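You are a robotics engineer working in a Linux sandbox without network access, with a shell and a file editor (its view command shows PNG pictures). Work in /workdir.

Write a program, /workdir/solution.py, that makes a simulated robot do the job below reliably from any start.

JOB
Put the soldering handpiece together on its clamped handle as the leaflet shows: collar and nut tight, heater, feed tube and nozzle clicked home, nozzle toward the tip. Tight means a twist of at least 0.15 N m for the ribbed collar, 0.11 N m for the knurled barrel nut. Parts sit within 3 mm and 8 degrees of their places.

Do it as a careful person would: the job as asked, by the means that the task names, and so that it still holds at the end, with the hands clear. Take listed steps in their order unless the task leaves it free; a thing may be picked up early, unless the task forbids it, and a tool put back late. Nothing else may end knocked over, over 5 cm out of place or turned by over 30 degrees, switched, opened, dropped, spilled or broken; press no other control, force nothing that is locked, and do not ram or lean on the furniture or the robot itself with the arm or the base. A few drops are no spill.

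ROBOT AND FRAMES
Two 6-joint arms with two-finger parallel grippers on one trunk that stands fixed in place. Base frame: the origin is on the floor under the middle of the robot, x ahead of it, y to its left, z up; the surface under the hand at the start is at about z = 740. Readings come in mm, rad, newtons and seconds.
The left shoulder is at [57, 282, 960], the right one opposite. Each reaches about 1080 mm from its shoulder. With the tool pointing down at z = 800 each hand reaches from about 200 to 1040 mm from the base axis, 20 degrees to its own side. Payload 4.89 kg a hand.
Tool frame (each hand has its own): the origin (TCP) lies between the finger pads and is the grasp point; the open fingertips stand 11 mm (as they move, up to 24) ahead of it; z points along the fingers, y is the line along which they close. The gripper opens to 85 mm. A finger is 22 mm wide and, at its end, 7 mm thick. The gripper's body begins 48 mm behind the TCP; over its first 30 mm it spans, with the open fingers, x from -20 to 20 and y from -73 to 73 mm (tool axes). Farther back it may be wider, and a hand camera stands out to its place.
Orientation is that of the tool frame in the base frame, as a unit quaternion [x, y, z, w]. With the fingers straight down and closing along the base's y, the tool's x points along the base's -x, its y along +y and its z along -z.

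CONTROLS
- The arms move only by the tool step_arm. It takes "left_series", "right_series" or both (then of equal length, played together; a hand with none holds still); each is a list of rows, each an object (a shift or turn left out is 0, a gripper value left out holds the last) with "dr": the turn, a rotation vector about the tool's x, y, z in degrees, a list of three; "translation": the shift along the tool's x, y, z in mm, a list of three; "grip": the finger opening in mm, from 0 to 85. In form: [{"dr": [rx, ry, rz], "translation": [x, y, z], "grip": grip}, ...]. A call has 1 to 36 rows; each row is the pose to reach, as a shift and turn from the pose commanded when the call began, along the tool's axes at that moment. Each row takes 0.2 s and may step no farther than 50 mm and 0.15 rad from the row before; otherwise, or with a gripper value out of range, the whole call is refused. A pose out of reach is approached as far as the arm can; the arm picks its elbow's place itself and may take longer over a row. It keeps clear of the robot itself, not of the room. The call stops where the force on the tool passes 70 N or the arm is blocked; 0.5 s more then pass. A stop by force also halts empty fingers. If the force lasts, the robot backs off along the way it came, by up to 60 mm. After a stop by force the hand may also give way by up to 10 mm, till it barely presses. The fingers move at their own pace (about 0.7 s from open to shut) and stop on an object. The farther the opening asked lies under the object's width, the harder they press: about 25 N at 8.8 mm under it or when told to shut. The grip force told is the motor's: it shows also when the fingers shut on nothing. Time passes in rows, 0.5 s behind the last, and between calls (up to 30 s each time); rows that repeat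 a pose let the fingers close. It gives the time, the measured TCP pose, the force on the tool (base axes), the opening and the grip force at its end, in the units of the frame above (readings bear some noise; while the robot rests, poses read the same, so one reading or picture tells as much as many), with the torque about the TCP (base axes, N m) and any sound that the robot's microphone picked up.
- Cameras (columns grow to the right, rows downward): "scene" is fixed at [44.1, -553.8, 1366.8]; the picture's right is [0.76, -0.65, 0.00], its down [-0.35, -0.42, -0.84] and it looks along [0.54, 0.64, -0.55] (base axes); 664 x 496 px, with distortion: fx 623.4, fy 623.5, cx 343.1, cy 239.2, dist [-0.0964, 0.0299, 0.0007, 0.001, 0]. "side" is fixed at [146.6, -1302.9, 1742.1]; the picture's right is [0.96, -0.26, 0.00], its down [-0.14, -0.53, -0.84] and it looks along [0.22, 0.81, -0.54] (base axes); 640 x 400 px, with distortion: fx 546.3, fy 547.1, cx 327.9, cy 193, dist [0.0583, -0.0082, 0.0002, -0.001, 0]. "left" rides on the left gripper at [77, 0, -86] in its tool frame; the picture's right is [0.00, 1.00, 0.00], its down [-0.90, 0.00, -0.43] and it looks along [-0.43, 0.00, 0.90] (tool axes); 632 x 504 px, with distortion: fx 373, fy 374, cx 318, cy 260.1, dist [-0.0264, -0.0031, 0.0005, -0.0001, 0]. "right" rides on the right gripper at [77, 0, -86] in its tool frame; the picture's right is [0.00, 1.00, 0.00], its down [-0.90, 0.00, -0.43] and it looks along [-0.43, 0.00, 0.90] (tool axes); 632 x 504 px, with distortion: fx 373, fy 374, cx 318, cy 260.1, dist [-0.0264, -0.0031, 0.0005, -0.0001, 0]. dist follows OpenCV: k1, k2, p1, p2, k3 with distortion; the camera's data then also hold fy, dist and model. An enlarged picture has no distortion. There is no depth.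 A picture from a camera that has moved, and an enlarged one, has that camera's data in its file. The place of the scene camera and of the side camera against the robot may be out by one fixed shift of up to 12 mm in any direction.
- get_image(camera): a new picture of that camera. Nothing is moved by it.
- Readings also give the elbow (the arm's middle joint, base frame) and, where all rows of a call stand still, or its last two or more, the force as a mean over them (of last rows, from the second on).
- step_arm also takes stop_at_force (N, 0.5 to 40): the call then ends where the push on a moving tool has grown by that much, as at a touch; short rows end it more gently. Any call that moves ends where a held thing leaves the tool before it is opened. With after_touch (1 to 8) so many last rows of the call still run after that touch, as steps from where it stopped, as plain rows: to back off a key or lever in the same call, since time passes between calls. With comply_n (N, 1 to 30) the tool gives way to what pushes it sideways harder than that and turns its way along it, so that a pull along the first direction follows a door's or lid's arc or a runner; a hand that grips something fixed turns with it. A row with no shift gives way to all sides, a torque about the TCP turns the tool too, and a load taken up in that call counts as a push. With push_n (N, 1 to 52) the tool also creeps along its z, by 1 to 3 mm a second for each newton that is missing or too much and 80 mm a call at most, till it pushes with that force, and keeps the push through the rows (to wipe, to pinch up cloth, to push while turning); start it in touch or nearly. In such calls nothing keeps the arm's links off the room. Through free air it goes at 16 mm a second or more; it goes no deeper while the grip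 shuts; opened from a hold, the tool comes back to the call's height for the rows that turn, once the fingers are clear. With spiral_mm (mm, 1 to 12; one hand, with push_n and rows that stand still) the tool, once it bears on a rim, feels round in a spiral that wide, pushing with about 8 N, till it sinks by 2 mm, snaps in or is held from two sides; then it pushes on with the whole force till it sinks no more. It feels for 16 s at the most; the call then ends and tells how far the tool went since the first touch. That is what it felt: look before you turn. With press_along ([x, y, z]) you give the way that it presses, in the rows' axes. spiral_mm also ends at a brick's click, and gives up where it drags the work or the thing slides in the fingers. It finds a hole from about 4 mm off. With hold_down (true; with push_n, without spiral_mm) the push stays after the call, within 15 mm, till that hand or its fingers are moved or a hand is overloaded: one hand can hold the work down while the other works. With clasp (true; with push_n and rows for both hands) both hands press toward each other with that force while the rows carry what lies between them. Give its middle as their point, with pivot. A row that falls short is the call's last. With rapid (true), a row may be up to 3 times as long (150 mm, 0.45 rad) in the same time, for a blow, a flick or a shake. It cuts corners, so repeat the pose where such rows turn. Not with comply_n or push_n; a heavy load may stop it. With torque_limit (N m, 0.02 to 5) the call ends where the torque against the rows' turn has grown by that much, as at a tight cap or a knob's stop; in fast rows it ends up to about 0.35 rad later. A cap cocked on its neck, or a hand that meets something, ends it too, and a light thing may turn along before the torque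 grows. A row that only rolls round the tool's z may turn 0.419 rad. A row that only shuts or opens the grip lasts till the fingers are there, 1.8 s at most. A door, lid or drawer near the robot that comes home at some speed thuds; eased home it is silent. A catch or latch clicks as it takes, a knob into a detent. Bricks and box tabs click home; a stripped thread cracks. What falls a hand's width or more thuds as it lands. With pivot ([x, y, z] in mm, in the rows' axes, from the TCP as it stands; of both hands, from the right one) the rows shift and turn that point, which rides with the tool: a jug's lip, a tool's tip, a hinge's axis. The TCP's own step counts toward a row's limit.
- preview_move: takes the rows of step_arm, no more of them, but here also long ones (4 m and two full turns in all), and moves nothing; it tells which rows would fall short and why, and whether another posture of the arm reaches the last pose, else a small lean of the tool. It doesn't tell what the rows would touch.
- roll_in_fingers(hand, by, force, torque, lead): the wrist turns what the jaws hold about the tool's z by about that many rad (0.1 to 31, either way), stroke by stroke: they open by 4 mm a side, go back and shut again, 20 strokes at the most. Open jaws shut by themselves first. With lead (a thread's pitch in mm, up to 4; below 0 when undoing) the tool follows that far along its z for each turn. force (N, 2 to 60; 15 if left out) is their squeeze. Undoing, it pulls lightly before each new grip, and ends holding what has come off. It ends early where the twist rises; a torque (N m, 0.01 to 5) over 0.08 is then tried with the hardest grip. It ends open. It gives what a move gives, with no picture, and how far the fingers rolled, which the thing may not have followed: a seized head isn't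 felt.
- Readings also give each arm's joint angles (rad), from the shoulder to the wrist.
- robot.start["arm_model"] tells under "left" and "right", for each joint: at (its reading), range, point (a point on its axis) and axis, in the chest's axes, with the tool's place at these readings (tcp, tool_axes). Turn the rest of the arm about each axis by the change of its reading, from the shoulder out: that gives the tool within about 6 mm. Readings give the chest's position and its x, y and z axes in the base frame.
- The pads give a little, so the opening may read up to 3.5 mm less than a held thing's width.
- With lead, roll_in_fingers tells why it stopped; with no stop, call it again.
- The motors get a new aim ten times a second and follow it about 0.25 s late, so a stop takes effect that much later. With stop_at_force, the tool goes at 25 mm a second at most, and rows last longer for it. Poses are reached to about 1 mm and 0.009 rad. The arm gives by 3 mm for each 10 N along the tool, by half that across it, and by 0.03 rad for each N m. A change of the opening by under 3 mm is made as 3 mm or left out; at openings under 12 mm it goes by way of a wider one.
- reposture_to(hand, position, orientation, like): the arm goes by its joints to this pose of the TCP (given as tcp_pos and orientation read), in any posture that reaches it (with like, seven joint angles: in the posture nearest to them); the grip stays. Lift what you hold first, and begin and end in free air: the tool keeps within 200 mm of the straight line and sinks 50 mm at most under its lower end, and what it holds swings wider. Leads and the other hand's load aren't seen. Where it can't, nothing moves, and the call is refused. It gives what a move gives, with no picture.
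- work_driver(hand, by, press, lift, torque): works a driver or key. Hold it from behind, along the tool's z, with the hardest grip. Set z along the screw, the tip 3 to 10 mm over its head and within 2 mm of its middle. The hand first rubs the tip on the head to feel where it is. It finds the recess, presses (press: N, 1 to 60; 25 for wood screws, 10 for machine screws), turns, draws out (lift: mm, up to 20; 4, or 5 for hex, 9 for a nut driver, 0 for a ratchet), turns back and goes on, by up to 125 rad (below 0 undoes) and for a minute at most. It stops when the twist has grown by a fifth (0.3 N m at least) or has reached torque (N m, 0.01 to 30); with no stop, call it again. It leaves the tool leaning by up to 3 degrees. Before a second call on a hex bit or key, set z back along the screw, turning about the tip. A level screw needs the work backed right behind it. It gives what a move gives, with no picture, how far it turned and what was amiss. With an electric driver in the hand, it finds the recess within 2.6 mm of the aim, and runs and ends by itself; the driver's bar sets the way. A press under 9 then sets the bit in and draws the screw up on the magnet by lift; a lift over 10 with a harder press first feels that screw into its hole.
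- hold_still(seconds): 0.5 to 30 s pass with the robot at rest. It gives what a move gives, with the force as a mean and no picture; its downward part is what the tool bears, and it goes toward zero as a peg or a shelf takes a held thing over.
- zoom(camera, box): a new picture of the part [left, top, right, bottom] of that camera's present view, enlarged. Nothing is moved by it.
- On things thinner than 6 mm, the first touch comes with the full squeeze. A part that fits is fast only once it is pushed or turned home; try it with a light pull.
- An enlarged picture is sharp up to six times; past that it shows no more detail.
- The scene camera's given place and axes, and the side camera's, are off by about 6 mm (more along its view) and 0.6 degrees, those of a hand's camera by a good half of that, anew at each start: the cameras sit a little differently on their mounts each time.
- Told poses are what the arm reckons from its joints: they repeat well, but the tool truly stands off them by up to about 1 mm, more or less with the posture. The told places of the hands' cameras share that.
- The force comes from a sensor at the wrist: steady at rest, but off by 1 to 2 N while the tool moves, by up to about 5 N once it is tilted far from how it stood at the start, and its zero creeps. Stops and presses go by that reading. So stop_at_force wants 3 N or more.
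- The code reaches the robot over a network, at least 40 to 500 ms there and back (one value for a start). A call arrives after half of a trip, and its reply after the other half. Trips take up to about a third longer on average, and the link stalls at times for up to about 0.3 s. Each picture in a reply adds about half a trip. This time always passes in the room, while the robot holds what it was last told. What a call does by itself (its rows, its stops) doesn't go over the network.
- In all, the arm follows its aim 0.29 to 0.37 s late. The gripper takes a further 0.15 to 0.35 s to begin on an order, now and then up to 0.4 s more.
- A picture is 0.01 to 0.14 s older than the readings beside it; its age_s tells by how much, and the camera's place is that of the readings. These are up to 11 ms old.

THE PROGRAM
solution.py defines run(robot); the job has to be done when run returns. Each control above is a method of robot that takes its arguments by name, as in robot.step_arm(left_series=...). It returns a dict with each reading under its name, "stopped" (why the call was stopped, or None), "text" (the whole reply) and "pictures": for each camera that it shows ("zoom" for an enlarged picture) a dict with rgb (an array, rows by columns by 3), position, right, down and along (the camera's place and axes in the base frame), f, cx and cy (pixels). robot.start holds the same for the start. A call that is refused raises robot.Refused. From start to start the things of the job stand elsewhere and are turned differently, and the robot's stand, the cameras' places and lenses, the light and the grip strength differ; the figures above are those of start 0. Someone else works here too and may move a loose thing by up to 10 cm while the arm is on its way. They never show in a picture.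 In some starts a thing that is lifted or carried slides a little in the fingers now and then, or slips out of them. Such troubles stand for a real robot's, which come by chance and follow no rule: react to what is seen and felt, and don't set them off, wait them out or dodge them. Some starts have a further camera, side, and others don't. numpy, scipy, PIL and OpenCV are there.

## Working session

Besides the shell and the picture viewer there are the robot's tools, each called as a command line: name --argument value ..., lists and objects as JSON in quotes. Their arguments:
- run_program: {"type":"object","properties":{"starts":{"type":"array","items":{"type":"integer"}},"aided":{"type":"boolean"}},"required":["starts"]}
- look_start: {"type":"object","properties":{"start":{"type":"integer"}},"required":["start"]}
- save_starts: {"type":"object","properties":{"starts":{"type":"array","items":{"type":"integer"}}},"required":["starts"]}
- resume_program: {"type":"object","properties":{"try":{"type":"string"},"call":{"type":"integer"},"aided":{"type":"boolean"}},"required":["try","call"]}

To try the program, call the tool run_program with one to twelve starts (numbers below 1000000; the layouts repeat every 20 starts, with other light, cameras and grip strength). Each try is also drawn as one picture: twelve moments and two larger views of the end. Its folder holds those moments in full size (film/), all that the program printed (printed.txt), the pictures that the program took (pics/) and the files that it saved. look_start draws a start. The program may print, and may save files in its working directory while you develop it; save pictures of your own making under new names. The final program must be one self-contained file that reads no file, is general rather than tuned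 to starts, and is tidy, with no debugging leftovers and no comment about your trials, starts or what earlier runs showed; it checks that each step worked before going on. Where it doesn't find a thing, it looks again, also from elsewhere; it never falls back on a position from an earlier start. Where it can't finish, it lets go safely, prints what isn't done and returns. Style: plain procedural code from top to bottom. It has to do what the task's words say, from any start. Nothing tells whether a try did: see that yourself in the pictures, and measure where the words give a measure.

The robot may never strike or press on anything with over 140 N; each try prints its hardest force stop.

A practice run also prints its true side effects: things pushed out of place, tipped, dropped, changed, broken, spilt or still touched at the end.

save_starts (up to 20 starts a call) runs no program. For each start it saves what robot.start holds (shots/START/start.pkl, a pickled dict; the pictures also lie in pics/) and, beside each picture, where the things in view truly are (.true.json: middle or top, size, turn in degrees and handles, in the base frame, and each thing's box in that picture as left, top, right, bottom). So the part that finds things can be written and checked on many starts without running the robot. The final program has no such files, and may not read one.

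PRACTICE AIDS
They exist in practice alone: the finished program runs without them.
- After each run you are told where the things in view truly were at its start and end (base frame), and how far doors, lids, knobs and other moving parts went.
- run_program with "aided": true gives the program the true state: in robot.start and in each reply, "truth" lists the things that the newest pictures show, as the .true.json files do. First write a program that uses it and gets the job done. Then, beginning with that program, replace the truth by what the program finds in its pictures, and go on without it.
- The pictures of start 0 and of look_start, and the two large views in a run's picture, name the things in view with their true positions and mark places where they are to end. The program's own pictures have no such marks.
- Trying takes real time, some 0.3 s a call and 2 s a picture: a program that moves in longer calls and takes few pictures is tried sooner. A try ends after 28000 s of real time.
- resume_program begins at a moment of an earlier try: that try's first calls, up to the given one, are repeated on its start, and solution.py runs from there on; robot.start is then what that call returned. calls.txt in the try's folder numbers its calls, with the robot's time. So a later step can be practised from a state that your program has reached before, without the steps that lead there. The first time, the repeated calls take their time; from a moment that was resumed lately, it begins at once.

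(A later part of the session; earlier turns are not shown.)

```bash
cd /workdir && cat src/50_planning.py src/60_finding.py
```

```text
# ---------------------------------------------------------------- room to move, and grasps

MAP_CORNER, MAP_SIZE = np.array([200, -600]), np.array([900, 1200])
# Room kept round the gripper, extra opening of the fingers, and what it costs to make do with that.
CLEARANCES = ((10, 14, 0.0), (5, 11, 0.4), (3, 8, 1.2), (2, 5, 3.0))
LINK_ROOM = 62


def cells(points):
    return tuple(np.clip(np.round(points[:, :2] - MAP_CORNER).astype(int), 0, MAP_SIZE - 1).T)


@functools.cache
def skin(name):
    return surface(HANDLE + CLAMP if name == 'handle' else BODIES[name], 0.8)


def middle(name):
    return np.array([0, 0, skin(name)[:, 2].max() / 2])


def relief(without=None):
    """Height maps of the bench, one cell to a mm, with everything grown sideways by each margin."""
    top = job['ground'].copy()
    points = np.vstack([apply(T, skin(name)) for name, T in job['things'].items() if name != without] + job['bumps'])
    np.maximum.at(top, cells(points), points[:, 2])
    return {m: cv2.dilate(top, np.ones((2 * m + 1,) * 2, np.uint8)) for m in [c[0] for c in CLEARANCES] + [LINK_ROOM]}


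def clearance(maps, T, width):
    """The cost and the finger opening for letting the gripper straight down to T, or None."""
    def clear(margin, extra, every):
        points = apply(T, gripper_skin(max(13, round(width + extra)))[::every])
        return np.all(points[:, 2] > maps[margin][cells(points)] + 1.2)

    for margin, extra, cost in CLEARANCES if clear(*CLEARANCES[-1][:2], 11) else ():
        if clear(margin, extra, 11) and clear(margin, extra, 1):
            return cost, max(13, round(width + extra))
    return None


def links(hand, T):
    """Balls (x, y, z, radius) along the hand and arm with the tool at T, and what that posture costs; or None."""
    arm, z = job['arm'][hand], T[:3, 2]
    ahead = math.radians(arm_heading(hand, T))
    out, across = np.array([math.cos(ahead), math.sin(ahead), 0]), np.array([-math.sin(ahead), math.cos(ahead), 0])
    if abs(z @ across) > 0.9:
        return None
    pivot = np.cross(z, across) / np.linalg.norm(np.cross(z, across))
    wrist = apply(T, (0, 0, -arm['hand']))
    knuckle = wrist - arm['wrist'] * pivot
    end = knuckle - arm['offset'] * across
    span = np.linalg.norm(end - arm['base'])
    roll = abs(math.degrees(math.atan2(pivot @ T[:3, 1], -pivot @ T[:3, 0])))
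    if roll > 160 or not 170 < span < arm['upper'] + arm['fore'] - 30 or (end - arm['base']) @ out < 60:
        return None
    rise = (math.asin((end - arm['base'])[2] / span)
            + math.acos((arm['upper'] ** 2 + span ** 2 - arm['fore'] ** 2) / (2 * arm['upper'] * span)))
    elbow = arm['base'] + arm['upper'] * (math.cos(rise) * out + (0, 0, math.sin(rise)))
    points = np.vstack([apply(T, [(0, 0, 0), (0, 0, -50), (0, 0, -105), (77, 0, -95), (0, 0, -180)]),
                        wrist, knuckle, np.linspace(knuckle, end, 3)[1:], np.linspace(end, elbow, 6)[1:]])
    radii = [35, 70, 70, 35, 50] + [58] * (len(points) - 5)
    return np.column_stack([points, radii]), (roll / 130) ** 2 + max(0, span - 600) / 150


def posture(maps, hand, T, beside=()):
    """What it costs the arm to hold its tool at T, clear of the bench and of the other hand's poses; or None."""
    found = links(hand, T)
    if found is None or links(hand, at_height(T, max(T[2, 3], job['table'] + 330))) is None:
        return None
    balls, cost = found
    arm = balls[4:]
    if np.any(arm[:, 2] - arm[:, 3] < maps[LINK_ROOM][cells(arm)] + 10) or arm[:, 1].max() > job['left_end'] - 95:
        return None
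    if arm[:, 0].max() > job['things']['handle'][0, 3] + 260:
        return None
    for theirs, _ in filter(None, (links(other(hand), U) for U in beside)):
        if (np.linalg.norm(balls[:, None, :3] - theirs[:, :3], axis=2) - balls[:, 3:] - theirs[:, 3]).min() < 18:
            return None
    return cost


@functools.cache
def grasps(name, pitch):
    """Ways to lay the pads on a part with the tool pitched so against its axis: (cost, the tool's frame in the part's)."""
    low, high, width = PARTS[name]['hold']
    tip, found = fingertip(width), []
    axis = np.outer(np.arange(low, high, 0.25), (0, 0, 1))
    pitched = stance((0, 0, (low + high) / 2), 0, pitch)
    for aside, depth in itertools.product((0, -3, 3, -6, 6, -8, 8, -9.5, 9.5), [*np.arange(-1, 4, 0.5), *np.arange(4, 20, 1.5)]):
        G = pitched @ shift(-aside, 0, depth - tip)
        q = apply(inv(G), axis)
        held = q[(np.abs(q[:, 0]) < 9.5) & (q[:, 2] < tip) & (q[:, 2] > tip - 30)]
        if len(held) >= 16:
            lowest = apply(G, [(-11, 0, tip), (11, 0, tip)])[:, 2].min()
            found.append(((max(0, min(12, high - low) - len(held) / 4) / 4) ** 2 + (held[:, 0].mean() / 10) ** 2
                          + ((tip - held[:, 2].mean() - 8) / 12) ** 2 + max(0, min(6, low + 3) - lowest) / 5, G))
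    return sorted(found, key=lambda grasp: grasp[0])


def pinches(name, G):
    """Whether the shut gripper would touch the part anywhere but at the stretch that it is to hold."""
    p, slack = apply(inv(G), skin(name)[::5]), np.array([1.5, -0.4, 1.5])
    return any(np.all((p > s['span'][0] - slack) & (p < s['span'][1] + slack), axis=1).any()
               for s in gripper(PARTS[name]['hold'][2]))


def slant(T):
    return 180 - lean(T)


def in_shadow(hand, goal, T):
    """Whether the handpiece stands between a part beside it and the camera of the tool at T."""
    axis, eye = ((U - goal)[:2, 3] for U in (job['things']['handle'], camera(hand, T)))
    return 10 < np.linalg.norm(axis) < 40 and abs(wrap(heading(eye) - heading(axis))) < 13


def plan(name, at, goals, maps):
    """The best way to carry a part from at to one of the goals, or None."""
    low, high, width = PARTS[name]['hold']
    level = heading(at[2]) if abs(at[2, 2]) < 0.98 else 0.0
    holds, best = [], None
    for spin, pitch in itertools.product(np.arange(0, 360, 15) + level, [*range(-160, 170, 10), -25, -15, 15, 25]):
        start, turned = (at, turn('z', spin)) if PARTS[name].get('keyed') else (at @ turn('z', spin), np.eye(4))
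        rough = turned @ stance((0, 0, (low + high) / 2), 0, pitch) @ shift(z=-18)
        if abs((start @ rough)[2, 1]) < 0.12 and slant(start @ rough) < 56 and grasps(name, pitch):
            holds.append(((slant(start @ rough) / 35) ** 2 + (pitch / 70) ** 2, start, turned, rough, pitch))
    ends = {}
    for (cost, start, turned, rough, pitch), hand in itertools.product(sorted(holds, key=lambda h: h[0]), HANDS):
        taking = posture(maps, hand, start @ rough)
        if taking is None or best and cost + taking > best['cost']:
            continue
        key = (hand, rough.tobytes())
        if key not in ends:
            costs = [(posture(maps, hand, g @ rough), g) for g in goals if slant(g @ rough) < 76]
            ends[key] = sorted([(c + 1.5 * in_shadow(hand, g, g @ rough), g) for c, g in costs if c is not None],
                               key=lambda c: c[0])[:6]
        for grip, G in grasps(name, pitch) if ends[key] else ():
            total, G = cost + taking + grip, turned @ G
            if best and total + ends[key][0][0] > best['cost'] - 0.25:
                break
            there = clearance(maps, start @ G, width)
            for setting, goal in ends[key] if there else ():
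                here = clearance(maps, goal @ G, width)
                if here and not pinches(name, G):
                    way = dict(cost=total + setting + there[0] + here[0] / 8, hand=hand, start=start, grasp=G,
                               goal=goal, open_to_take=there[1], open_to_leave=here[1])
                    best = min(best or way, way, key=lambda w: w['cost'])
                    break
    return best


def seat(name):
    return job['things']['handle'] @ PARTS[name]['seat']


def over_seat(name, T):
    """How far a part at T stands over where it comes to rest before any screwing."""
    return T[2, 3] - seat(name)[2, 3] - PARTS[name].get('thread', 0)


def on_guide(name, T):
    return np.linalg.norm((T - seat(name))[:2, 3]) < 3 and over_seat(name, T) > -10


def plan_fitting(name, at, maps):
    """A way to take a part to its seat, or to a little over it where it slides home by itself; or None."""
    spins = [0] if PARTS[name].get('keyed') else range(0, 360, 15)
    for lift in (0,) if PARTS[name].get('keyed') or PARTS[name].get('clicks') else (0, 8, 16):
        goal = shift(z=PARTS[name].get('thread', 0) + lift) @ seat(name)
        way = plan(name, at, [goal @ turn('z', spin) for spin in spins], maps)
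        if way:
            return way
    return None


def lying(name, tilt, spin=0):
    """A part's frame when it rests with that tilt on a top at height 0, its middle over the origin."""
    T = turn('y', tilt) @ turn('z', spin) @ frame(-middle(name))
    return shift(z=-apply(T, skin(name))[:, 2].min()) @ T


def on_free_patch(name, T, maps):
    """A part's frame, turned as T, on a free patch of the mat in front of the handle."""
    room = cv2.distanceTransform((maps[2] < job['table'] + 1).astype(np.uint8), cv2.DIST_L2, 5)
    x, y = job['things']['handle'][:2, 3] - (150, 0) - MAP_CORNER
    away = np.hypot(np.arange(MAP_SIZE[0])[:, None] - x, np.arange(MAP_SIZE[1]) - y)
    spot = np.unravel_index((np.minimum(room, 75) - 0.12 * away).argmax(), MAP_SIZE) + MAP_CORNER
    T = frame(R=T[:3, :3]) @ frame(-middle(name))
    return shift(*spot, job['table'] - apply(T, skin(name))[:, 2].min()) @ T


def plan_staging(name, at, maps):
    """A way to set a part down on the mat so that it can be fitted from there, or None."""
    tilt = next((tilt for tilt, _ in PARTS[name]['rests'] if tilt % 180), 0)
    pose = at if PARTS[name].get('keyed') or at[2, 2] > 0.9 else lying(name, tilt)
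    pose = on_free_patch(name, pose, maps)
    pivot = frame(apply(pose, middle(name)))
    goals = [pivot @ turn('z', yaw) @ inv(pivot) @ pose for yaw in range(0, 360, 45)]
    onward = [(plan_fitting(name, goal, maps), goal) for goal in goals]
    onward = sorted([(way['cost'], k, goal) for k, (way, goal) in enumerate(onward) if way])
    flips = [np.eye(4)] if PARTS[name].get('keyed') else [np.eye(4), turn('z', 180)]
    for n in (2, 4, 8):
        way = plan(name, at, [goal @ flip for _, _, goal in onward[:n] for flip in flips], maps)
        if way:
            return way
    return None


# ---------------------------------------------------------------- finding things

def facing(hand, point):
    return heading(point - job['arm'][hand]['base'])


def viewpoint(hand, point, azimuth, elevation, distance, off_centre=0.0):
    """The tool's pose from which its camera sees a point from that way and distance."""
    T = stance((0, 0, 0), azimuth, 64.6 - elevation - off_centre)
    sight = apply(turn('z', azimuth) @ turn('y', elevation), (distance, 0, 0))
    return frame(point - sight - camera(hand, T)[:3, 3]) @ T


def in_view(view, without=()):
    """The fingers and the known things, as what may hide something in a view."""
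    into = inv(view['eye'])
    return [(view['fingers'], into @ view['tool'])] + [
        (BODIES[name], into @ T) for name, T in job['things'].items()
        if name not in without and in_picture(view, pixels(view, apply(into @ T, skin(name)[::200])), -30).any()]


def colours(rgb):
    """Per pixel how green it is against red and against blue, and how bright, all as logarithms."""
    level = np.log(rgb.astype(np.float32) + 4)
    return np.dstack([level[..., 1] - level[..., 0], 1.5 * (level[..., 1] - level[..., 2]), level.mean(2)])


def lay_flat(view):
    """The view laid on the map at the table's height, which cells it shows, and the mat's colour in it."""
    into = inv(view['eye'])
    free = np.ones(view['rgb'].shape[:2], np.uint8)
    for solid in view['fingers']:
        corners = pixels(view, apply(into @ view['tool'], list(itertools.product(*solid['span'].T))))
        cv2.fillConvexPoly(free, cv2.convexHull(corners.astype(np.int32)), 0)
    x, y = (np.float32(np.outer(np.arange(MAP_SIZE[k]), into[:3, k])) for k in (0, 1))
    q = x[:, None] + y + np.float32(apply(into, (*MAP_CORNER, job['table'])))
    uv = pixels({key: np.float32(view[key]) for key in ('f', 'centre')}, q)
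    seen = in_picture(view, uv, view['f'] / 90) & (sample(cv2.erode(free, disc(view['f'] / 90)), uv) > 0) & (q[..., 2] > 0)
    soft = cv2.GaussianBlur(view['rgb'], (0, 0), 0.8)
    near = colours(soft[:len(soft) // 2:8, ::8]).reshape(-1, 3)
    return sample(soft, uv), seen, np.median(near[near[:, 0] >= np.median(near[:, 0])], axis=0)


def disc(radius):
    return cv2.getStructuringElement(cv2.MORPH_ELLIPSE, (2 * int(radius) + 1,) * 2)


def grown(mask, radius):
    """A mask grown by the radius, or shrunk where that is below 0."""
    if radius < 0:
        return ~grown(~mask, -radius)
    return cv2.distanceTransform(np.uint8(~mask), cv2.DIST_L2, 5) <= radius


def patches(mask, least):
    """The connected patches of a mask that have at least that many cells."""
    count, labels, stats, _ = cv2.connectedComponentsWithStats(np.uint8(mask))
    return [labels == k for k in range(1, count) if stats[k, cv2.CC_STAT_AREA] >= least]


def lookouts(centre, ahead, aside, inward, pitch):
    """Puts both hands high over the bench, ahead of a place and to either side of it, turned inward by so much."""
    for hand, side in zip(HANDS, (1, -1)):
        p = (centre[0] + ahead, centre[1] + side * aside, job['table'] + 340)
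        travel(hand, stance(p, -side * inward, pitch), grip=85)


def find_handle():
    """Seeks the blue clamp with the handle on it; gives the handle's frame roughly."""
    for centre in ((450, 30), (560, 0), (360, 0)):
        lookouts(centre, 0, 190, 0, 10)
        views, found = [look(hand) for hand in HANDS], []
        for view in views:
            flat, seen, mat = lay_flat(view)
            tint = colours(flat) - mat
            blue = seen & (tint[..., 1] < -0.5) & (tint[..., 0] > -0.3)
            for patch in patches(grown(blue, 3), 3000):
                x, y = np.argwhere(patch).mean(0) + MAP_CORNER
                spots = np.array([(x + dx, y + dy, job['table']) for dx in range(-28, 29, 2) for dy in range(-28, 29, 2)])
                for yaw in range(-90, 90, 5):
                    scores = sweep(view, 'handle', turn('z', yaw), spots, 1)
                    found.append((scores.max(), frame(spots[scores.argmax()]) @ turn('z', yaw), view))
        score, H, view = max(found, key=lambda f: f[0], default=(0, None, None))
        if score > 0.35:
            sight = (view, HANDLE + CLAMP, lambda x: inv(view['eye']) @ resting(H, x), ())
            H = resting(H, fit([sight], np.zeros(3), (3, 3, 3), reaches=(3, 2)))
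            print('handle', score, H[:3, 3], heading(H[:3, 0]))  #D
            return H
    raise Trouble('the clamped handle is not to be seen')


def calibrate(hand):
    """Looks at the handle from several sides to learn where it stands and how the camera truly sits."""
    H = job['things']['handle']
    neck, ahead = apply(H, (0, 0, NECK_TOP - 10)), facing(hand, H[:3, 3])
    steepest = next((p for p in range(-25, 15, 5) if links(hand, stance(neck + (0, 0, 50), ahead, p))), 15)
    poses = [stance(neck + (0, 0, 50), ahead + yaw, pitch) for yaw, pitch in ((-85, 0), (0, steepest), (85, 0), (0, 0))]
    travel(hand, poses[0], grip=85)
    shots = []
    for T in poses + [viewpoint(hand, neck, ahead, 25, 190)]:
        move(hand, T)
        shots.append((look(hand, neck, 65), HANDLE, shift(z=120), [(0, 0, 125)]))
        if T is poses[1]:
            shots.append((look(hand, H[:3, 3], 160), CLAMP, shift(z=10), [(0, -45, 10), (0, 45, 10)]))
    marks, lugs = [], np.zeros(2)
    for view, body, centre, points in shots:
        at = inv(view['eye']) @ H @ centre
        sight = (view, body, lambda x: frame(x[:3]) @ at @ nudge([0, 0, 0, *x[3:]]) @ inv(centre),
                 in_view(view, ['handle'] if body is HANDLE else []))
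        x = likeliest([sight], [(0, 0, depth, 0, 0, 0) for depth in range(-15, 16, 3)], 18)
        x, (score,) = locate([sight], x, (3, 3, 3, 0.3, 0.3, 0.3 if body is HANDLE else 3), 18)
        show_sights('cal', [sight], x); print('cal', round(score, 2), x)  #D
        T = sight[2](x)
        marks += [(view['told'], p, apply(T, p)) for p in points if score > 0.45]
        if body is HANDLE:
            lugs += [agreement(view, HANDLE[2:], T @ turn('z', yaw), [(HANDLE[:1], T)]) for yaw in (0, 180)]
    if len(marks) < 6:
        raise Trouble('the handle is not seen clearly')

    def placed(x):
        return H @ nudge([*x[6:9], 0, 0, x[9]])

    def misses(x):
        seen = [(apply(inv(told @ nudge(x[:6])) @ placed(x), p), q) for told, p, q in marks]
        return np.concatenate([x / (3, 3, 5, 0.4, 0.4, 0.4, 10, 10, 3, 3)]
                              + [[*(p[:2] - q[:2] * p[2] / q[2]) / 0.3, (p[2] - q[2]) / 2] for p, q in seen])

    x = least_squares(misses, np.zeros(10), loss='soft_l1', f_scale=2).x
    print('calibrated', hand, x, placed(x)[:3, 3], heading(placed(x)[:3, 0]), np.abs(misses(x)[10:]).max(), lugs)  #D
    job['trim'][hand] = nudge(x[:6])
    return placed(x) @ turn('z', 180 * lugs.argmax())


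def look_round(point, size):
    """Enlarged views of a point from three sides, taken by the hand that gets round it best."""
    maps, tours = relief(), {hand: [] for hand in HANDS}
    for hand in HANDS:
        park(hand)
    for hand, azimuth in itertools.product(HANDS, range(-110, 111, 10)):
        poses = [viewpoint(hand, point, facing(hand, point) + azimuth, 55, distance) for distance in (330, 425)]
        tours[hand] += [T for T in poses if posture(maps, hand, T, [job['aim'][other(hand)]]) is not None
                        and (clearance(maps, T, 71) or [1])[0] == 0][:1]
    hand, views = max(HANDS, key=lambda h: len(tours[h])), []
    for k in (0, len(tours[hand]) // 2, -1) if tours[hand] else ():
        travel(hand, tours[hand][k], grip=85, within=40)
        views.append(look(hand, point, size))
    park(hand)
    return views
```

```bash
cd /workdir && cat src/65_survey.py
```

```text
# ---------------------------------------------------------------- the survey of the bench

def footprint(name, T, above=-1e3):
    mask, points = np.zeros(MAP_SIZE, bool), apply(T, skin(name))
    mask[cells(points[points[:, 2] > job['table'] + above])] = True
    return mask


def taken():
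    """The cells on which loose parts are known to be."""
    return np.any([np.zeros(MAP_SIZE, bool)] + [footprint(name, T) for name, T in job['things'].items() if name in job['loose']], axis=0)


def in_most(views, masks):
    """The cells that are marked in the masks of most of the views that show them."""
    shown = np.sum([view['seen'] for view in views], axis=0)
    marked = np.sum([view['seen'] & mask for view, mask in zip(views, masks)], axis=0)
    return marked >= np.maximum(1, np.minimum(shown, 0.5 * shown + 0.9))


def map_bench(views):
    """Notes how high the bench stands under the loose things; gives the cells where a small thing shows."""
    (bare, pale), odd = np.zeros((2, *MAP_SIZE), bool), []
    for view in views:
        tint = colours(view['flat']) - view['mat']
        green = np.hypot(tint[..., 0], tint[..., 1]) < 0.2
        stands_out = np.linalg.norm(colours(view['flat']) - colours(cv2.medianBlur(view['flat'], 45)), axis=2) > 0.16
        bare |= view['seen'] & green
        pale |= view['seen'] & ~green & (tint[..., 2] > 0.1) & (tint[..., 1] < 0.2)
        odd.append(grown(grown(view['seen'] & stands_out, 10), -6))
    bare = grown(max(patches(grown(bare, -1), 1), key=np.count_nonzero), 1)
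    shown = np.any([view['seen'] for view in views], axis=0)
    clamp = grown(footprint('handle', job['things']['handle']), 1)
    ground, wide = np.where(clamp, PLATE, 0).astype(np.float32), np.zeros(MAP_SIZE, bool)
    for patch in patches(grown(~bare & ~grown(clamp, 4), -15), 1):
        patch = grown(patch, 15)
        if patch.sum() > 40000 or not shown[patch].all():
            wide |= grown(patch, 8) & ~bare
        elif patch.sum() > 2500:
            corners = cv2.boxPoints(cv2.minAreaRect(cv2.findNonZero(np.uint8(patch))))
            cv2.fillConvexPoly(ground, corners.round().astype(np.int32), PLATE)
    # Wide things count as 40 mm high; from a wide pale one, as a leaflet, a steep slope rises away from the robot.
    ground[wide], sheets = 40, np.zeros(MAP_SIZE, np.uint8)
    for patch in patches(grown(wide & pale, 2), 3000):
        if grown(patch, -22).any():
            cv2.fillConvexPoly(sheets, cv2.convexHull(cv2.findNonZero(np.uint8(patch))), 1)
    slope = np.minimum(2.0 * np.cumsum(np.maximum.accumulate(sheets, axis=0), axis=0), 270)
    job['ground'] = job['table'] + np.where(slope > 0, slope + 5, ground).astype(np.float32)
    job['left_end'] = MAP_CORNER[1] + np.flatnonzero(bare.sum(0) > 40)[-1]
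    jaws = grown(footprint('handle', job['things']['handle'], 12), 3)
    return in_most(views, odd) & ~grown(wide, 9) & ~jaws


def altered(views):
    """The cells that look different from how they did in the first survey."""
    masks = []
    for view, (flat, seen) in zip(views, job['before']):
        now, before, both = colours(view['flat']), colours(flat), view['seen'] & seen
        now -= np.median((now - before)[both], axis=0)
        excess = np.maximum(now - cv2.dilate(before, disc(1)), cv2.erode(before, disc(1)) - now).max(2)
        masks.append(grown(cv2.blur(np.float32(both & (excess > 0.1)), (3, 3)) > 0.4, 7))
    return in_most(views[:len(masks)], masks) & (job['ground'] < job['table'] + 20)


def brassy(view, name, T):
    """Whether the yellowest of a part's place in a view is as far from grey as brass is."""
    uv = pixels(view, apply(inv(view['eye']) @ T, skin(name)[::7]))
    tint = colours(sample(view['rgb'], uv[None]))[0]
    return np.percentile(tint[:, 1] / 1.5 - tint[:, 0], 85) > 0.4


def settle(views, name, T):
    """Fits a loose part's frame in several views, each of which may be a little out.

    Gives its agreement in the best two, the frame, and how many of its edges lie right on edges in the pictures."""
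    centre = frame(apply(T, middle(name)))

    def posed(x):
        return centre @ nudge(x[:6]) @ inv(centre) @ T

    sights = [(view, BODIES[name], lambda x, k=k, view=view: shift(*x[6 + 2 * k:8 + 2 * k]) @ inv(view['eye']) @ posed(x),
               in_view(view, [name])) for k, view in enumerate(views)]
    upright = abs(T[2, 2]) > 0.999
    spread = [2, 2] + ([1, 0.01, 0.01] if upright else [3, 4, 4]) + [6] + [1.2] * 2 * len(views)
    x, scores = locate(sights, np.zeros(len(spread)), spread, 4)
    score = np.sort(scores)[-2:].mean()
    if 'brass' in PARTS[name]:
        score -= 0.3 * (PARTS[name]['brass'] != (np.mean([brassy(view, name, posed(x)) for view in views]) >= 0.5))
    gaps = apply(posed(x), skin(name))[:, 2].min() - job['table'] - np.array([0, PLATE])
    gap = gaps[np.abs(gaps).argmin()]
    print('      ', name, centre[:3, 3], 'tilt %.0f' % lean(T), '%.2f' % score, x[:6])  #D
    return score, shift(z=-gap * (gap < 3.5)) @ posed(x), sum(hits(view, body, place(x), hiders) for view, body, place, hiders in sights)


def guesses(views, name, rests, spots):
    """The few frames at which a part's outline lies best on the edges in two of the views."""
    places = np.argwhere(spots[::2, ::2]) * 2
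    tiles = np.unique(places // 70, axis=0, return_inverse=True)[1].ravel()
    found = []
    for tile in (places[tiles == k] for k in set(tiles)):
        points = np.column_stack([tile + MAP_CORNER, job['ground'][tuple(tile.T)]])
        mine = [view for view in views if view['seen'][tuple(tile.T)].any()]
        for tilt, spin in rests:
            for yaw in [0] if tilt % 180 == 0 and not PARTS[name].get('keyed') else range(0, 360, 15):
                T = turn('z', yaw) @ lying(name, tilt, spin)
                scores = np.sort([np.zeros(len(tile))] + [sweep(view, name, T, points, 3) * view['seen'][tuple(tile.T)]
                                                          for view in mine], axis=0)[-2:].sum(0)
                found.append((scores.max(), frame(points[scores.argmax()]) @ T))
    best = []
    for score, T in sorted(found, key=lambda f: -f[0]):
        if len(best) < 3 + len(rests) and sum(np.linalg.norm(apply(T - U, middle(name))) < 12 for U in best) < min(2, len(rests)):
            best.append(T)
    return best


def check(views, name, T):
    """Fits a guess at a loose part in all views that show it; gives its agreement and its frame."""
    centre = frame(apply(T, middle(name)))
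    views = [excerpt(view, centre[:3, 3], middle(name)[2] + 40) for view in views if view['seen'][cells(centre[None, :3, 3])][0]]
    if len(views) < 2:
        return 0.0, T
    best = settle(views, name, T)[:2]
    for yaw in (7, -7) if PARTS[name].get('keyed') or abs(T[2, 2]) < 0.98 else ():
        if 0.42 < best[0] < 0.72:
            best = max(best, settle(views, name, centre @ turn('z', yaw) @ inv(centre) @ T)[:2], key=lambda f: f[0])
    return best


def admit(found, least):
    """Gives parts the places that bear them out well enough; the clearest matches choose first."""
    for score, T, name in sorted(found, key=lambda f: -f[0]):
        if score > least and name not in job['things'] and (footprint(name, T) & taken()).sum() < 12:
            job['things'][name] = T
            print('found', name, '%.2f' % score, apply(T, middle(name)), 'tilt %.0f' % lean(T))  #D


def recognise(views, names, spots):
    """Checks that parts are where they were, and seeks the others at the spots, resting as they usually do."""
    admit([(*check(views, name, job['things'].pop(name)), name) for name in names if name in job['things']], 0.62)
    admit([(*check(views, name, T), name) for name in names if name not in job['things']
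           for T in guesses(views, name, PARTS[name]['rests'][:1], spots & ~grown(taken(), 5))], 0.68)


def attitudes(name):
    """Turns in which a fallen part may rest, flat or leaning on something."""
    yaws = range(0, 360, 6)
    for tilt, spin in PARTS[name]['rests']:
        if tilt % 180:
            yield from (turn('z', yaw) @ turn('y', tilt + more) @ turn('z', spin) for yaw in yaws for more in (-11, 0, 11))
        else:
            yield from (turn('z', yaw) @ turn('y', tilt) for yaw in (yaws if PARTS[name].get('keyed') else [0]))


def search(views, name, point):
    """The few frames near a point, however turned, at which a part's outline lies best on the edges of all views."""
    def tried(R, near, reach, shrink):
        T = frame((*near[:2], 0), R[:3, :3]) @ frame(-middle(name))
        T = shift(z=job['table'] - apply(T, marks)[:, 2].min()) @ T
        ticks = np.linspace(-reach, reach, 31)
        shifts = np.stack(np.meshgrid(ticks, ticks, (0, PLATE)), -1).reshape(31, -1, 3)
        scores = sum(slider(view, rough_edges(name, at), at, reach + PLATE, shrink, 1.6)(shifts @ view['eye'][:3, :3])
                     for view, at in ((view, inv(view['eye']) @ T) for view in views))
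        return scores.max(), frame(shifts.reshape(-1, 3)[scores.argmax()]) @ T

    marks, best = skin(name)[::9], []
    for _, T in sorted((tried(R, point, 19, 4) for R in attitudes(name)), key=lambda t: -t[0]):
        if len(best) < 6 and all(np.abs(apply(T - U, marks)).max() > 7 for U in best):
            best.append(T)
    for k, step in itertools.product(range(len(best)), (8, 8, 4, 4, 2)):
        ticks = (0, -step, step)
        turns = [nudge((0, 0, 0, *a)) for a in itertools.product(ticks, ticks, ticks if PARTS[name].get('keyed') else [0])]
        best[k] = max((tried(best[k] @ R, apply(best[k], middle(name)), 5, 3) for R in turns), key=lambda t: t[0])[1]
    return best


def scrutinise(name, point):
    """Looks round a point for a part, and notes how it lies where that is clear."""
    views = look_round(point, max(80, 2 * middle(name)[2] + 45))
    if views:
        best = max((settle(views, name, T) for T in search(views, name, point)), key=lambda f: f[0])
        score, T, _ = max(best, settle(views, name, best[1] @ frame(2 * middle(name)) @ turn('x', 180)), key=lambda f: f[2])
        for view in views: show('round', view, [(BODIES[name], inv(view['eye']) @ T, ())])  #D
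        admit([(score, T, name)], 0.52)


def pursue(views, name, spots, tried):
    """Has a close look at the likeliest of the spots that have not been tried, till the part is found."""
    found = [check(views, name, T) for T in guesses(views, name, PARTS[name]['rests'], spots & ~grown(taken(), 3))]
    for score, T in sorted(found, key=lambda f: -f[0]):
        point = apply(T, middle(name))
        if name not in job['things'] and score > 0.2 and all(np.linalg.norm((point - p)[:2]) > 14 for p in tried):
            tried.append(point)
            scrutinise(name, point)


def overviews():
    """Yields a growing list of sharp views of the whole bench, first from four lookouts, then from further ones."""
    views = []
    for hand in HANDS:
        park(hand)
    for lookout in ((-190, 150, 0, 0), (60, 200, 90, 0), (-20, 150, 0, -5), (-260, 260, 0, -12)):
        lookouts(job['things']['handle'][:2, 3], *lookout)
        for hand in HANDS:
            views.append(panorama(hand))
            views[-1].update(zip(('flat', 'seen', 'mat'), lay_flat(views[-1])))
        if len(views) >= 4:
            yield views


def survey():
    """Maps the bench and finds the parts on it."""
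    tried = {name: [] for name in PARTS}
    for views in overviews():
        spots = map_bench(views)
        recognise(views, PARTS, spots)
        for name in (name for name in PARTS if name not in job['things']):
            pursue(views, name, spots, tried[name])
        job['before'] = [(view['flat'], view['seen']) for view in views]
        job['haunts'] = {name: grown(footprint(name, job['things'][name]), 4) if name in job['things'] else spots for name in PARTS}
        if all(name in job['things'] for name in PARTS):
            return


def retrace(name):
    """Seeks a part that has gone astray where the bench has changed, and where the part was at first."""
    tried = []
    for views in overviews():
        changed = altered(views)
        recognise(views, [n for n in job['loose'] if n != name], changed)
        pursue(views, name, changed | job['haunts'][name], tried)
        if name in job['things']:
            return
    raise Trouble(f'the {name} is not to be seen')
```

```bash
cd /workdir && cat src/70_handling.py
```

```text
# ---------------------------------------------------------------- taking and setting down

def resting(T, x):
    """A frame moved over the table and turned about the vertical."""
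    return frame(T[:3, 3] + (x[0], x[1], 0)) @ turn('z', x[2]) @ frame(R=T[:3, :3])


def confirm(name, hand):
    """Looks at a loose part from close by and notes where it is, or forgets it where it has gone."""
    at = job['things'][name]
    view = look(hand, apply(at, middle(name)), max(60, 2.6 * middle(name)[2]))
    sight = (view, BODIES[name], lambda x: inv(view['eye']) @ resting(at, x), in_view(view, [name]))
    turned = PARTS[name].get('keyed') or abs(at[2, 2]) < 0.98
    x = likeliest([sight], [(0, 0, yaw) for yaw in (range(-21, 22, 2) if turned else [0])], 12)
    x, (score,) = locate([sight], x, (6, 6, 2 if turned else 0.01), 12)
    show_sights('pick', [sight], x); print('confirm', name, '%.2f' % score, x)  #D
    if score < 0.5:
        del job['things'][name]
        raise Trouble(f'the {name} is no longer where it was')
    job['things'][name] = resting(at, x)


def take(name, way, maps):
    """Shuts the fingers on a part, and notes its frame in the tool's."""
    hand, grasp, (low, high, width) = way['hand'], way['grasp'], PARTS[name]['hold']
    park(other(hand))
    at = job['things'][name] = way['start']
    ready = grasp @ shift(z=-STANDOFF)
    top = job['table'] + 225 if on_guide(name, at) else apply(at, skin(name))[:, 2].max()
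    rise = max(0, top + 12 - apply(at @ ready, gripper_skin(13))[:, 2].min())
    travel(hand, shift(z=rise) @ at @ ready, grip=way['open_to_take'])
    if not on_guide(name, at):
        confirm(name, hand)
        at = job['things'][name]
    room = clearance(maps, at @ grasp, width)
    if not room:
        raise Trouble(f'the {name} lies a little elsewhere than planned')
    move(hand, shift(z=rise + 3) @ at @ ready, grip=room[1])
    if not feel(hand, (0, 0, -rise - 3), 5, pace=4):
        feel(hand, STANDOFF * job['aim'][hand][:3, 2], 5, pace=4)
    if tool(hand)[2, 3] > (at @ grasp)[2, 3] + 2.5:
        job['bumps'] += [apply(tool(hand), (0, side * (opening(hand) / 2 + 6), fingertip(opening(hand)))) for side in (-1, 1)]
        del job['things'][name]
        raise Trouble(f'the fingers met something beside the {name}')
    held = inv(tool(hand)) @ job['things'].pop(name)
    if not width - 3.6 < set_fingers(hand, 0) < width + 2:
        set_fingers(hand, room[1] + 3)
        raise Trouble(f'the fingers missed the {name}')
    # The pads centre the part between them and square it up.
    centre, axis = apply(held, (0, 0, (low + high) / 2)), held[:3, 2]
    squared = Rotation.from_rotvec(np.cross(axis, axis * (1, 0, 1))).as_matrix()
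    job.update(held=(name, hand, frame(centre * (1, 0, 1), squared) @ frame(-centre) @ held), origin=at)


def release(width):
    """Opens the fingers that hold a part and takes them clear."""
    hand, job['held'] = job['held'][1], None
    set_fingers(hand, width)
    move(hand, job['aim'][hand] @ shift(z=-STANDOFF), pace=7)
    rise_clear(hand)


def rise_clear(hand):
    """Lifts a hand straight up, slowly at first, till it is over everything."""
    move(hand, shift(z=20) @ job['aim'][hand], pace=7)
    move(hand, at_height(job['aim'][hand], max(job['aim'][hand][2, 3], job['table'] + 275)))


def set_down(goal, width):
    """Carries the held part to a place on the mat and lets go of it once it touches."""
    name, hand, held = job['held']
    travel(hand, shift(z=22) @ goal @ inv(held), below=30)
    feel(hand, (0, 0, -18), 3, pace=3) or feel(hand, (0, 0, -9), 3, pace=1)
    job['things'][name] = goal
    release(width)


# ---------------------------------------------------------------- bringing a part onto the handle

def watch(hand, point, subjects, workers, maps, rank=0):
    """Brings a hand's camera to where it sees the subjects near a point well, clear of the other hand's poses."""
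    ahead, theirs = facing(hand, point), heading(point - camera(other(hand), workers[0])[:3, 3])
    about = dict({n: job['things'][n] for n in job['things'] if n not in job['loose']}, **subjects)
    choices = []
    for azimuth, distance in itertools.product(ahead + np.arange(-70, 71, 10), (270, 350)):
        T = viewpoint(hand, point, azimuth, 12, distance)
        cost = posture(maps, hand, T, workers)
        if cost is None or not clearance(maps, T, 71):
            continue
        into = inv(camera(hand, T))
        for name, U in subjects.items():
            hiders = [(BODIES[n], into @ V) for n, V in about.items() if n != name]
            hiders.append((shroud(opening(other(hand))), into @ workers[0]))
            counts = [(np.linalg.norm(apply(U, outline(BODIES[name], into @ U, h, 1.5)[:, :3]) - point, axis=1) < 22).sum()
                      for h in (hiders, ())]
            cost += 3 * (1 - counts[0] / max(counts[1], 1)) ** 2
        # How a keyed part is turned shows best along the way it points.
        name, U = next(iter(subjects.items()))
        cost += 2.5 * PARTS[name].get('keyed', 0) * math.sin(math.radians(azimuth - heading(U[:3, 0]))) ** 4
        apart = abs(wrap(2 * (azimuth - theirs))) / 2
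        choices.append((cost + ((apart - 60) / 35) ** 2 + ((azimuth - ahead) / 55) ** 2 + (distance - 270) / 40, T))
    if not choices:
        raise Trouble('there is no room to look from the side')
    T = sorted(choices, key=lambda c: c[0])[rank % len(choices)][1]
    print('watch', hand, 'ahead %.0f theirs %.0f azimuth %.0f' % (ahead, theirs, heading(camera(hand, T)[:3, 2])), np.sort([c[0] for c in choices])[:5], len(choices))  #D
    if np.linalg.norm((T - job['aim'][hand])[:3, 3]) > 40:
        travel(hand, T @ shift(z=-60), grip=85, within=50)
    move(hand, T, within=20)


def seek_in_fingers(sights, x, part):
    """Searches how the held part has slid, spun and swivelled between the pads; gives its frame."""
    name, hand, _ = job['held']
    axes, ticks = tool(hand)[:3, :3], np.arange(-10, 10.1, 0.5)
    shifts = np.stack(np.meshgrid(ticks, ticks[16:-16], ticks), -1).reshape(9, -1, 3) @ axes.T

    def tried(guess, cost):
        scores = [slider(view, contour(body, place(x), hiders), place(x), 12)(shifts @ view['eye'][:3, :3])
                  for view, body, place, hiders in sights(guess)[::2]]
        total = np.maximum(scores, 0.35).sum(0) - 0.025 * np.linalg.norm(shifts, axis=2) - cost
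        return total.max(), frame(shifts.reshape(-1, 3)[total.argmax()]) @ guess

    spins = range(-24, 25, 2) if PARTS[name].get('keyed') else [0]
    for last in (False, True):
        part = max((tried(part @ turn('z', a), 0.003 * abs(a)) for a in spins), key=lambda t: t[0])[1]
        if not last:
            pads = frame(apply(part, (0, 0, np.mean(PARTS[name]['hold'][:2]))), axes)
            part = max((tried(pads @ turn('y', a) @ inv(pads) @ part, 0.06 * (a != 0) + 0.004 * abs(a))
                        for a in range(-30, 31, 2)), key=lambda t: t[0])[1]
    return part


def gauge(onto, mouth, first):
    """Measures the held part and the mouth that takes it with both cameras; gives their frames.

    It builds on what was measured last, and searches afresh at first and where the pictures don't bear that out."""
    name, hand, held = job['held']
    guide = job['things'][onto] @ frame(mouth)
    spot = (guide + tool(hand) @ held)[:3, 3] / 2 + (0, 0, 3)
    views = [look(h, spot, 75 if first else 56) for h in (hand, other(hand))]
    own, around = views[0], [(in_view(view), in_view(view, [onto])) for view in views]
    pickle.dump((onto, mouth, first, job['held'], job['things'], job['read'][hand + '_gripper_width']), open('g%03d.pkl' % own['n'], 'wb'))  #D

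    def sights(part):
        """In x: the part's and the mouth's motions, and how far the side camera is out."""
        found = []
        for share, (view, (everything, others)) in enumerate(zip(views, around)):
            into = inv(view['eye'])
            fingers = [(own['fingers'], into @ own['tool'])] * share
            found += [(view, BODIES[name], lambda x, into=into, share=share:
                       into @ frame(share * x[12:]) @ part @ nudge(x[:6]), fingers + everything),
                      (view, BODIES[onto], lambda x, into=into, share=share:
                       into @ frame(share * x[12:]) @ guide @ nudge(x[6:12]) @ inv(frame(mouth)),
                       fingers + [(BODIES[name], into @ part)] + others)]
        return found

    spin = [1 if PARTS.get(n, {}).get('keyed') else 0.01 for n in (name, onto)]
    part = own['tool'] @ held
    for wide in (False, True)[first:]:
        start = prior = np.zeros(15) if wide or job['gauged'] is None else job['gauged']
        slack, room = 0.4 if prior.any() else 1.5, 0.3 if wide else 0.1
        spread = (room, room, room, 0.3, 0.3, spin[0], slack, slack, 0.6, 0.4, 0.4, spin[1], slack, slack, slack)
        if not prior.any():
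            start, _ = locate(sights(part)[1::2], prior, spread, 5)
        if wide:
            part = seek_in_fingers(sights, start, part)
        x = fit(sights(part), start, spread, prior=prior, reaches=(6, 4, 2.5, 2)[wide:])
        scores = [agreement(view, body, place(x), hiders) for view, body, place, hiders in sights(part)]
        D = inv(own['tool']) @ part @ nudge(x[:6]); print('gauge', name, 'wide' if wide else '', np.array(scores), 'slid', (D - held)[:3, 3], rotvec(D @ inv(held)), x[6:9], x[12:])  #D
        if scores[0] > 0.5 and scores[2] > 0.35 and max(scores[1], scores[3]) > 0.55:
            break
    show_sights('gauge', sights(part), x)  #D
    if scores[0] < 0.42 or max(scores[1], scores[3]) < 0.45:
        raise Trouble(f'the {name} and its place are not seen clearly')
    job.update(held=(name, hand, inv(own['tool']) @ part @ nudge(x[:6])), gauged=np.r_[np.zeros(6), x[6:]])
    return part @ nudge(x[:6]), guide @ nudge(x[6:12])


def align(goal, onto, mouth, within, first):
    """Brings the held part in line 4 mm over a mouth; gives the mouth's height."""
    name, hand, _ = job['held']
    tries = 0
    for k in range(8):
        part, guide = gauge(onto, mouth, first and k == 0)
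        wanted = frame(guide[:3, 3] + (0, 0, 4), goal[:3, :3])
        if not PARTS[name].get('keyed'):
            wanted = wanted @ turn('z', rotvec(inv(wanted) @ part)[2])
        off, tilts = (part - wanted)[:3, 3], rotvec(inv(wanted) @ part)
        print('align', name, 'off', off, 'tilts', tilts)  #D
        aside = math.hypot(*off[:2])
        if aside < within + 0.04 * k and abs(off[2]) < 2.5 and np.all(np.abs(tilts) < np.array([0.7, 0.7, 1.5]) + 0.05 * k):
            break
        tries = 1 if aside > 1.4 or abs(off[2]) > 2.5 or np.abs(tilts).max() > 2 else tries + 1
        error = inv(part) @ wanted
        aim = part @ nudge(np.r_[error[:3, 3], rotvec(error)] / tries) @ inv(part) @ job['aim'][hand]
        move(hand, shift(1.5, 1.5, 2) @ aim, aim, pace=12)
    return guide[2, 3]


def height_of_held():
    _, hand, held = job['held']
    return (tool(hand) @ held)[2, 3]


def thread_on(goal, maps, rank):
    """Brings the held part over the handle and down through each mouth on its way."""
    name, hand, held = job['held']
    for k, (onto, mouth, within) in enumerate(PARTS[name]['mouths']):
        spot = apply(job['things'][onto], mouth)
        over = frame(spot + (0, 0, 4), goal[:3, :3])
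        if k == 0:
            travel(hand, shift(z=14) @ over @ inv(held), below=45)
        elif feel(hand, (0, 0, over[2, 3] - height_of_held()), 4, pace=4):
            raise Trouble(f'the {name} caught on its way down')
        poses = [T @ inv(job['held'][2]) for T in (over, shift(z=14) @ over, goal)]
        watch(other(hand), spot, {name: over, onto: job['things'][onto]}, poses, maps, rank)
        job['gauged'] = None
        for force in (7, 9, 11, None):
            if force is None:
                raise Trouble(f'the {name} does not enter')
            rim = align(goal, onto, mouth, within, first=k == 0 and force == 7)
            hover = job['aim'][hand]
            touched = feel(hand, (0, 0, rim - 12 - height_of_held()), force, pace=1)
            print('enter', name, touched, 'depth %.1f' % (rim - height_of_held()))  #D
            if not touched or height_of_held() < goal[2, 3] + SNAP_REACH:
                break
            move(hand, hover, pace=5)


def lower(goal):
    """Lets the held part down its guide to the goal, turning it ever farther to and fro where it catches."""
    name, hand, held = job['held']
    beyond, start = 4 if over_seat(name, goal) < 4 else 0, job['aim'][hand]
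    for twist in (0, 3, -3, 6, -6, 9, -9, 12, -12)[:9 if name == 'bracket' else 3]:
        if twist:
            move(hand, at_height(start @ held @ turn('z', twist) @ inv(held), job['aim'][hand][2, 3] + 2))
        if job['read'][hand + '_contact_force'][2] < 5 or twist:
            feel(hand, (0, 0, goal[2, 3] - height_of_held() - beyond), 6 if twist else 4, pace=2)
        print('sunk', name, '%.1f' % (height_of_held() - goal[2, 3]))  #D
        if height_of_held() - goal[2, 3] < (SNAP_REACH if PARTS[name].get('clicks') else 2.4):
            return
    raise Trouble(f'the {name} caught on its way down')


def click_home():
    """Presses the held part down till its click has been heard, or till it withstands a light pull."""
    name, hand, held = job['held']
    for force in (18 if name in job['clicked'] else 25, 33):
        for _ in range(2):
            # The click itself draws the part on, which may end the first push early.
            if job['read'][hand + '_contact_force'][2] < 8:
                feel(hand, (0, 0, -max(0, over_seat(name, tool(hand) @ held)) - force / 2.7), force, pace=0.5)
        print('pressed', name, '%.1f' % over_seat(name, tool(hand) @ held), job['clicked'])  #D
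        play(hand, [shift(z=0.3 * max(0, job['read'][hand + '_contact_force'][2])) @ job['aim'][hand]] * 2)
        if name not in job['clicked'] and over_seat(name, tool(hand) @ held) < 1 and feel(hand, (0, 0, 4), 3, pace=0.4):
            feel(hand, (0, 0, -8), 15, pace=0.5)
            job['clicked'].add(name)
        if name in job['clicked']:
            return


def examine(name, hand, expected):
    """Looks at a part on the handle; gives its agreement, and its frame there, measured against the handle."""
    H, keyed = job['things']['handle'], PARTS[name].get('keyed')
    top = apply(expected, 2 * middle(name))
    view = look(hand, (top + apply(H, (0, 0, 100))) / 2, max(70, top[2] - H[2, 3] - 75))
    into, hiders = inv(view['eye']), in_view(view, [name, 'handle'])
    base = (view, HANDLE, lambda x: into @ frame(x) @ H, hiders + [(BODIES[name], into @ expected)])
    x, _ = locate([base], np.zeros(3), (1.5, 1.5, 1.5), 4)
    trued = into @ frame(x)
    sight = (view, BODIES[name], lambda y: trued @ expected @ nudge(y), in_view(dict(view, eye=inv(trued)), [name]))
    y = likeliest([sight], [(0, 0, 0, 0, 0, spin) for spin in (range(-12, 13, 3) if keyed else [0])], 8)
    y, (score,) = locate([sight], y, (0.4, 0.4, 6, 1, 1, 3 if keyed else 0.01), 8)
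    show('exam', view, [(HANDLE, base[2](x), base[3]), (BODIES[name], sight[2](y), sight[3])]); print('examine', name, '%.2f' % score, x, y, 'over %.1f' % over_seat(name, expected @ nudge(y)))  #D
    return score, expected @ nudge(y)
```

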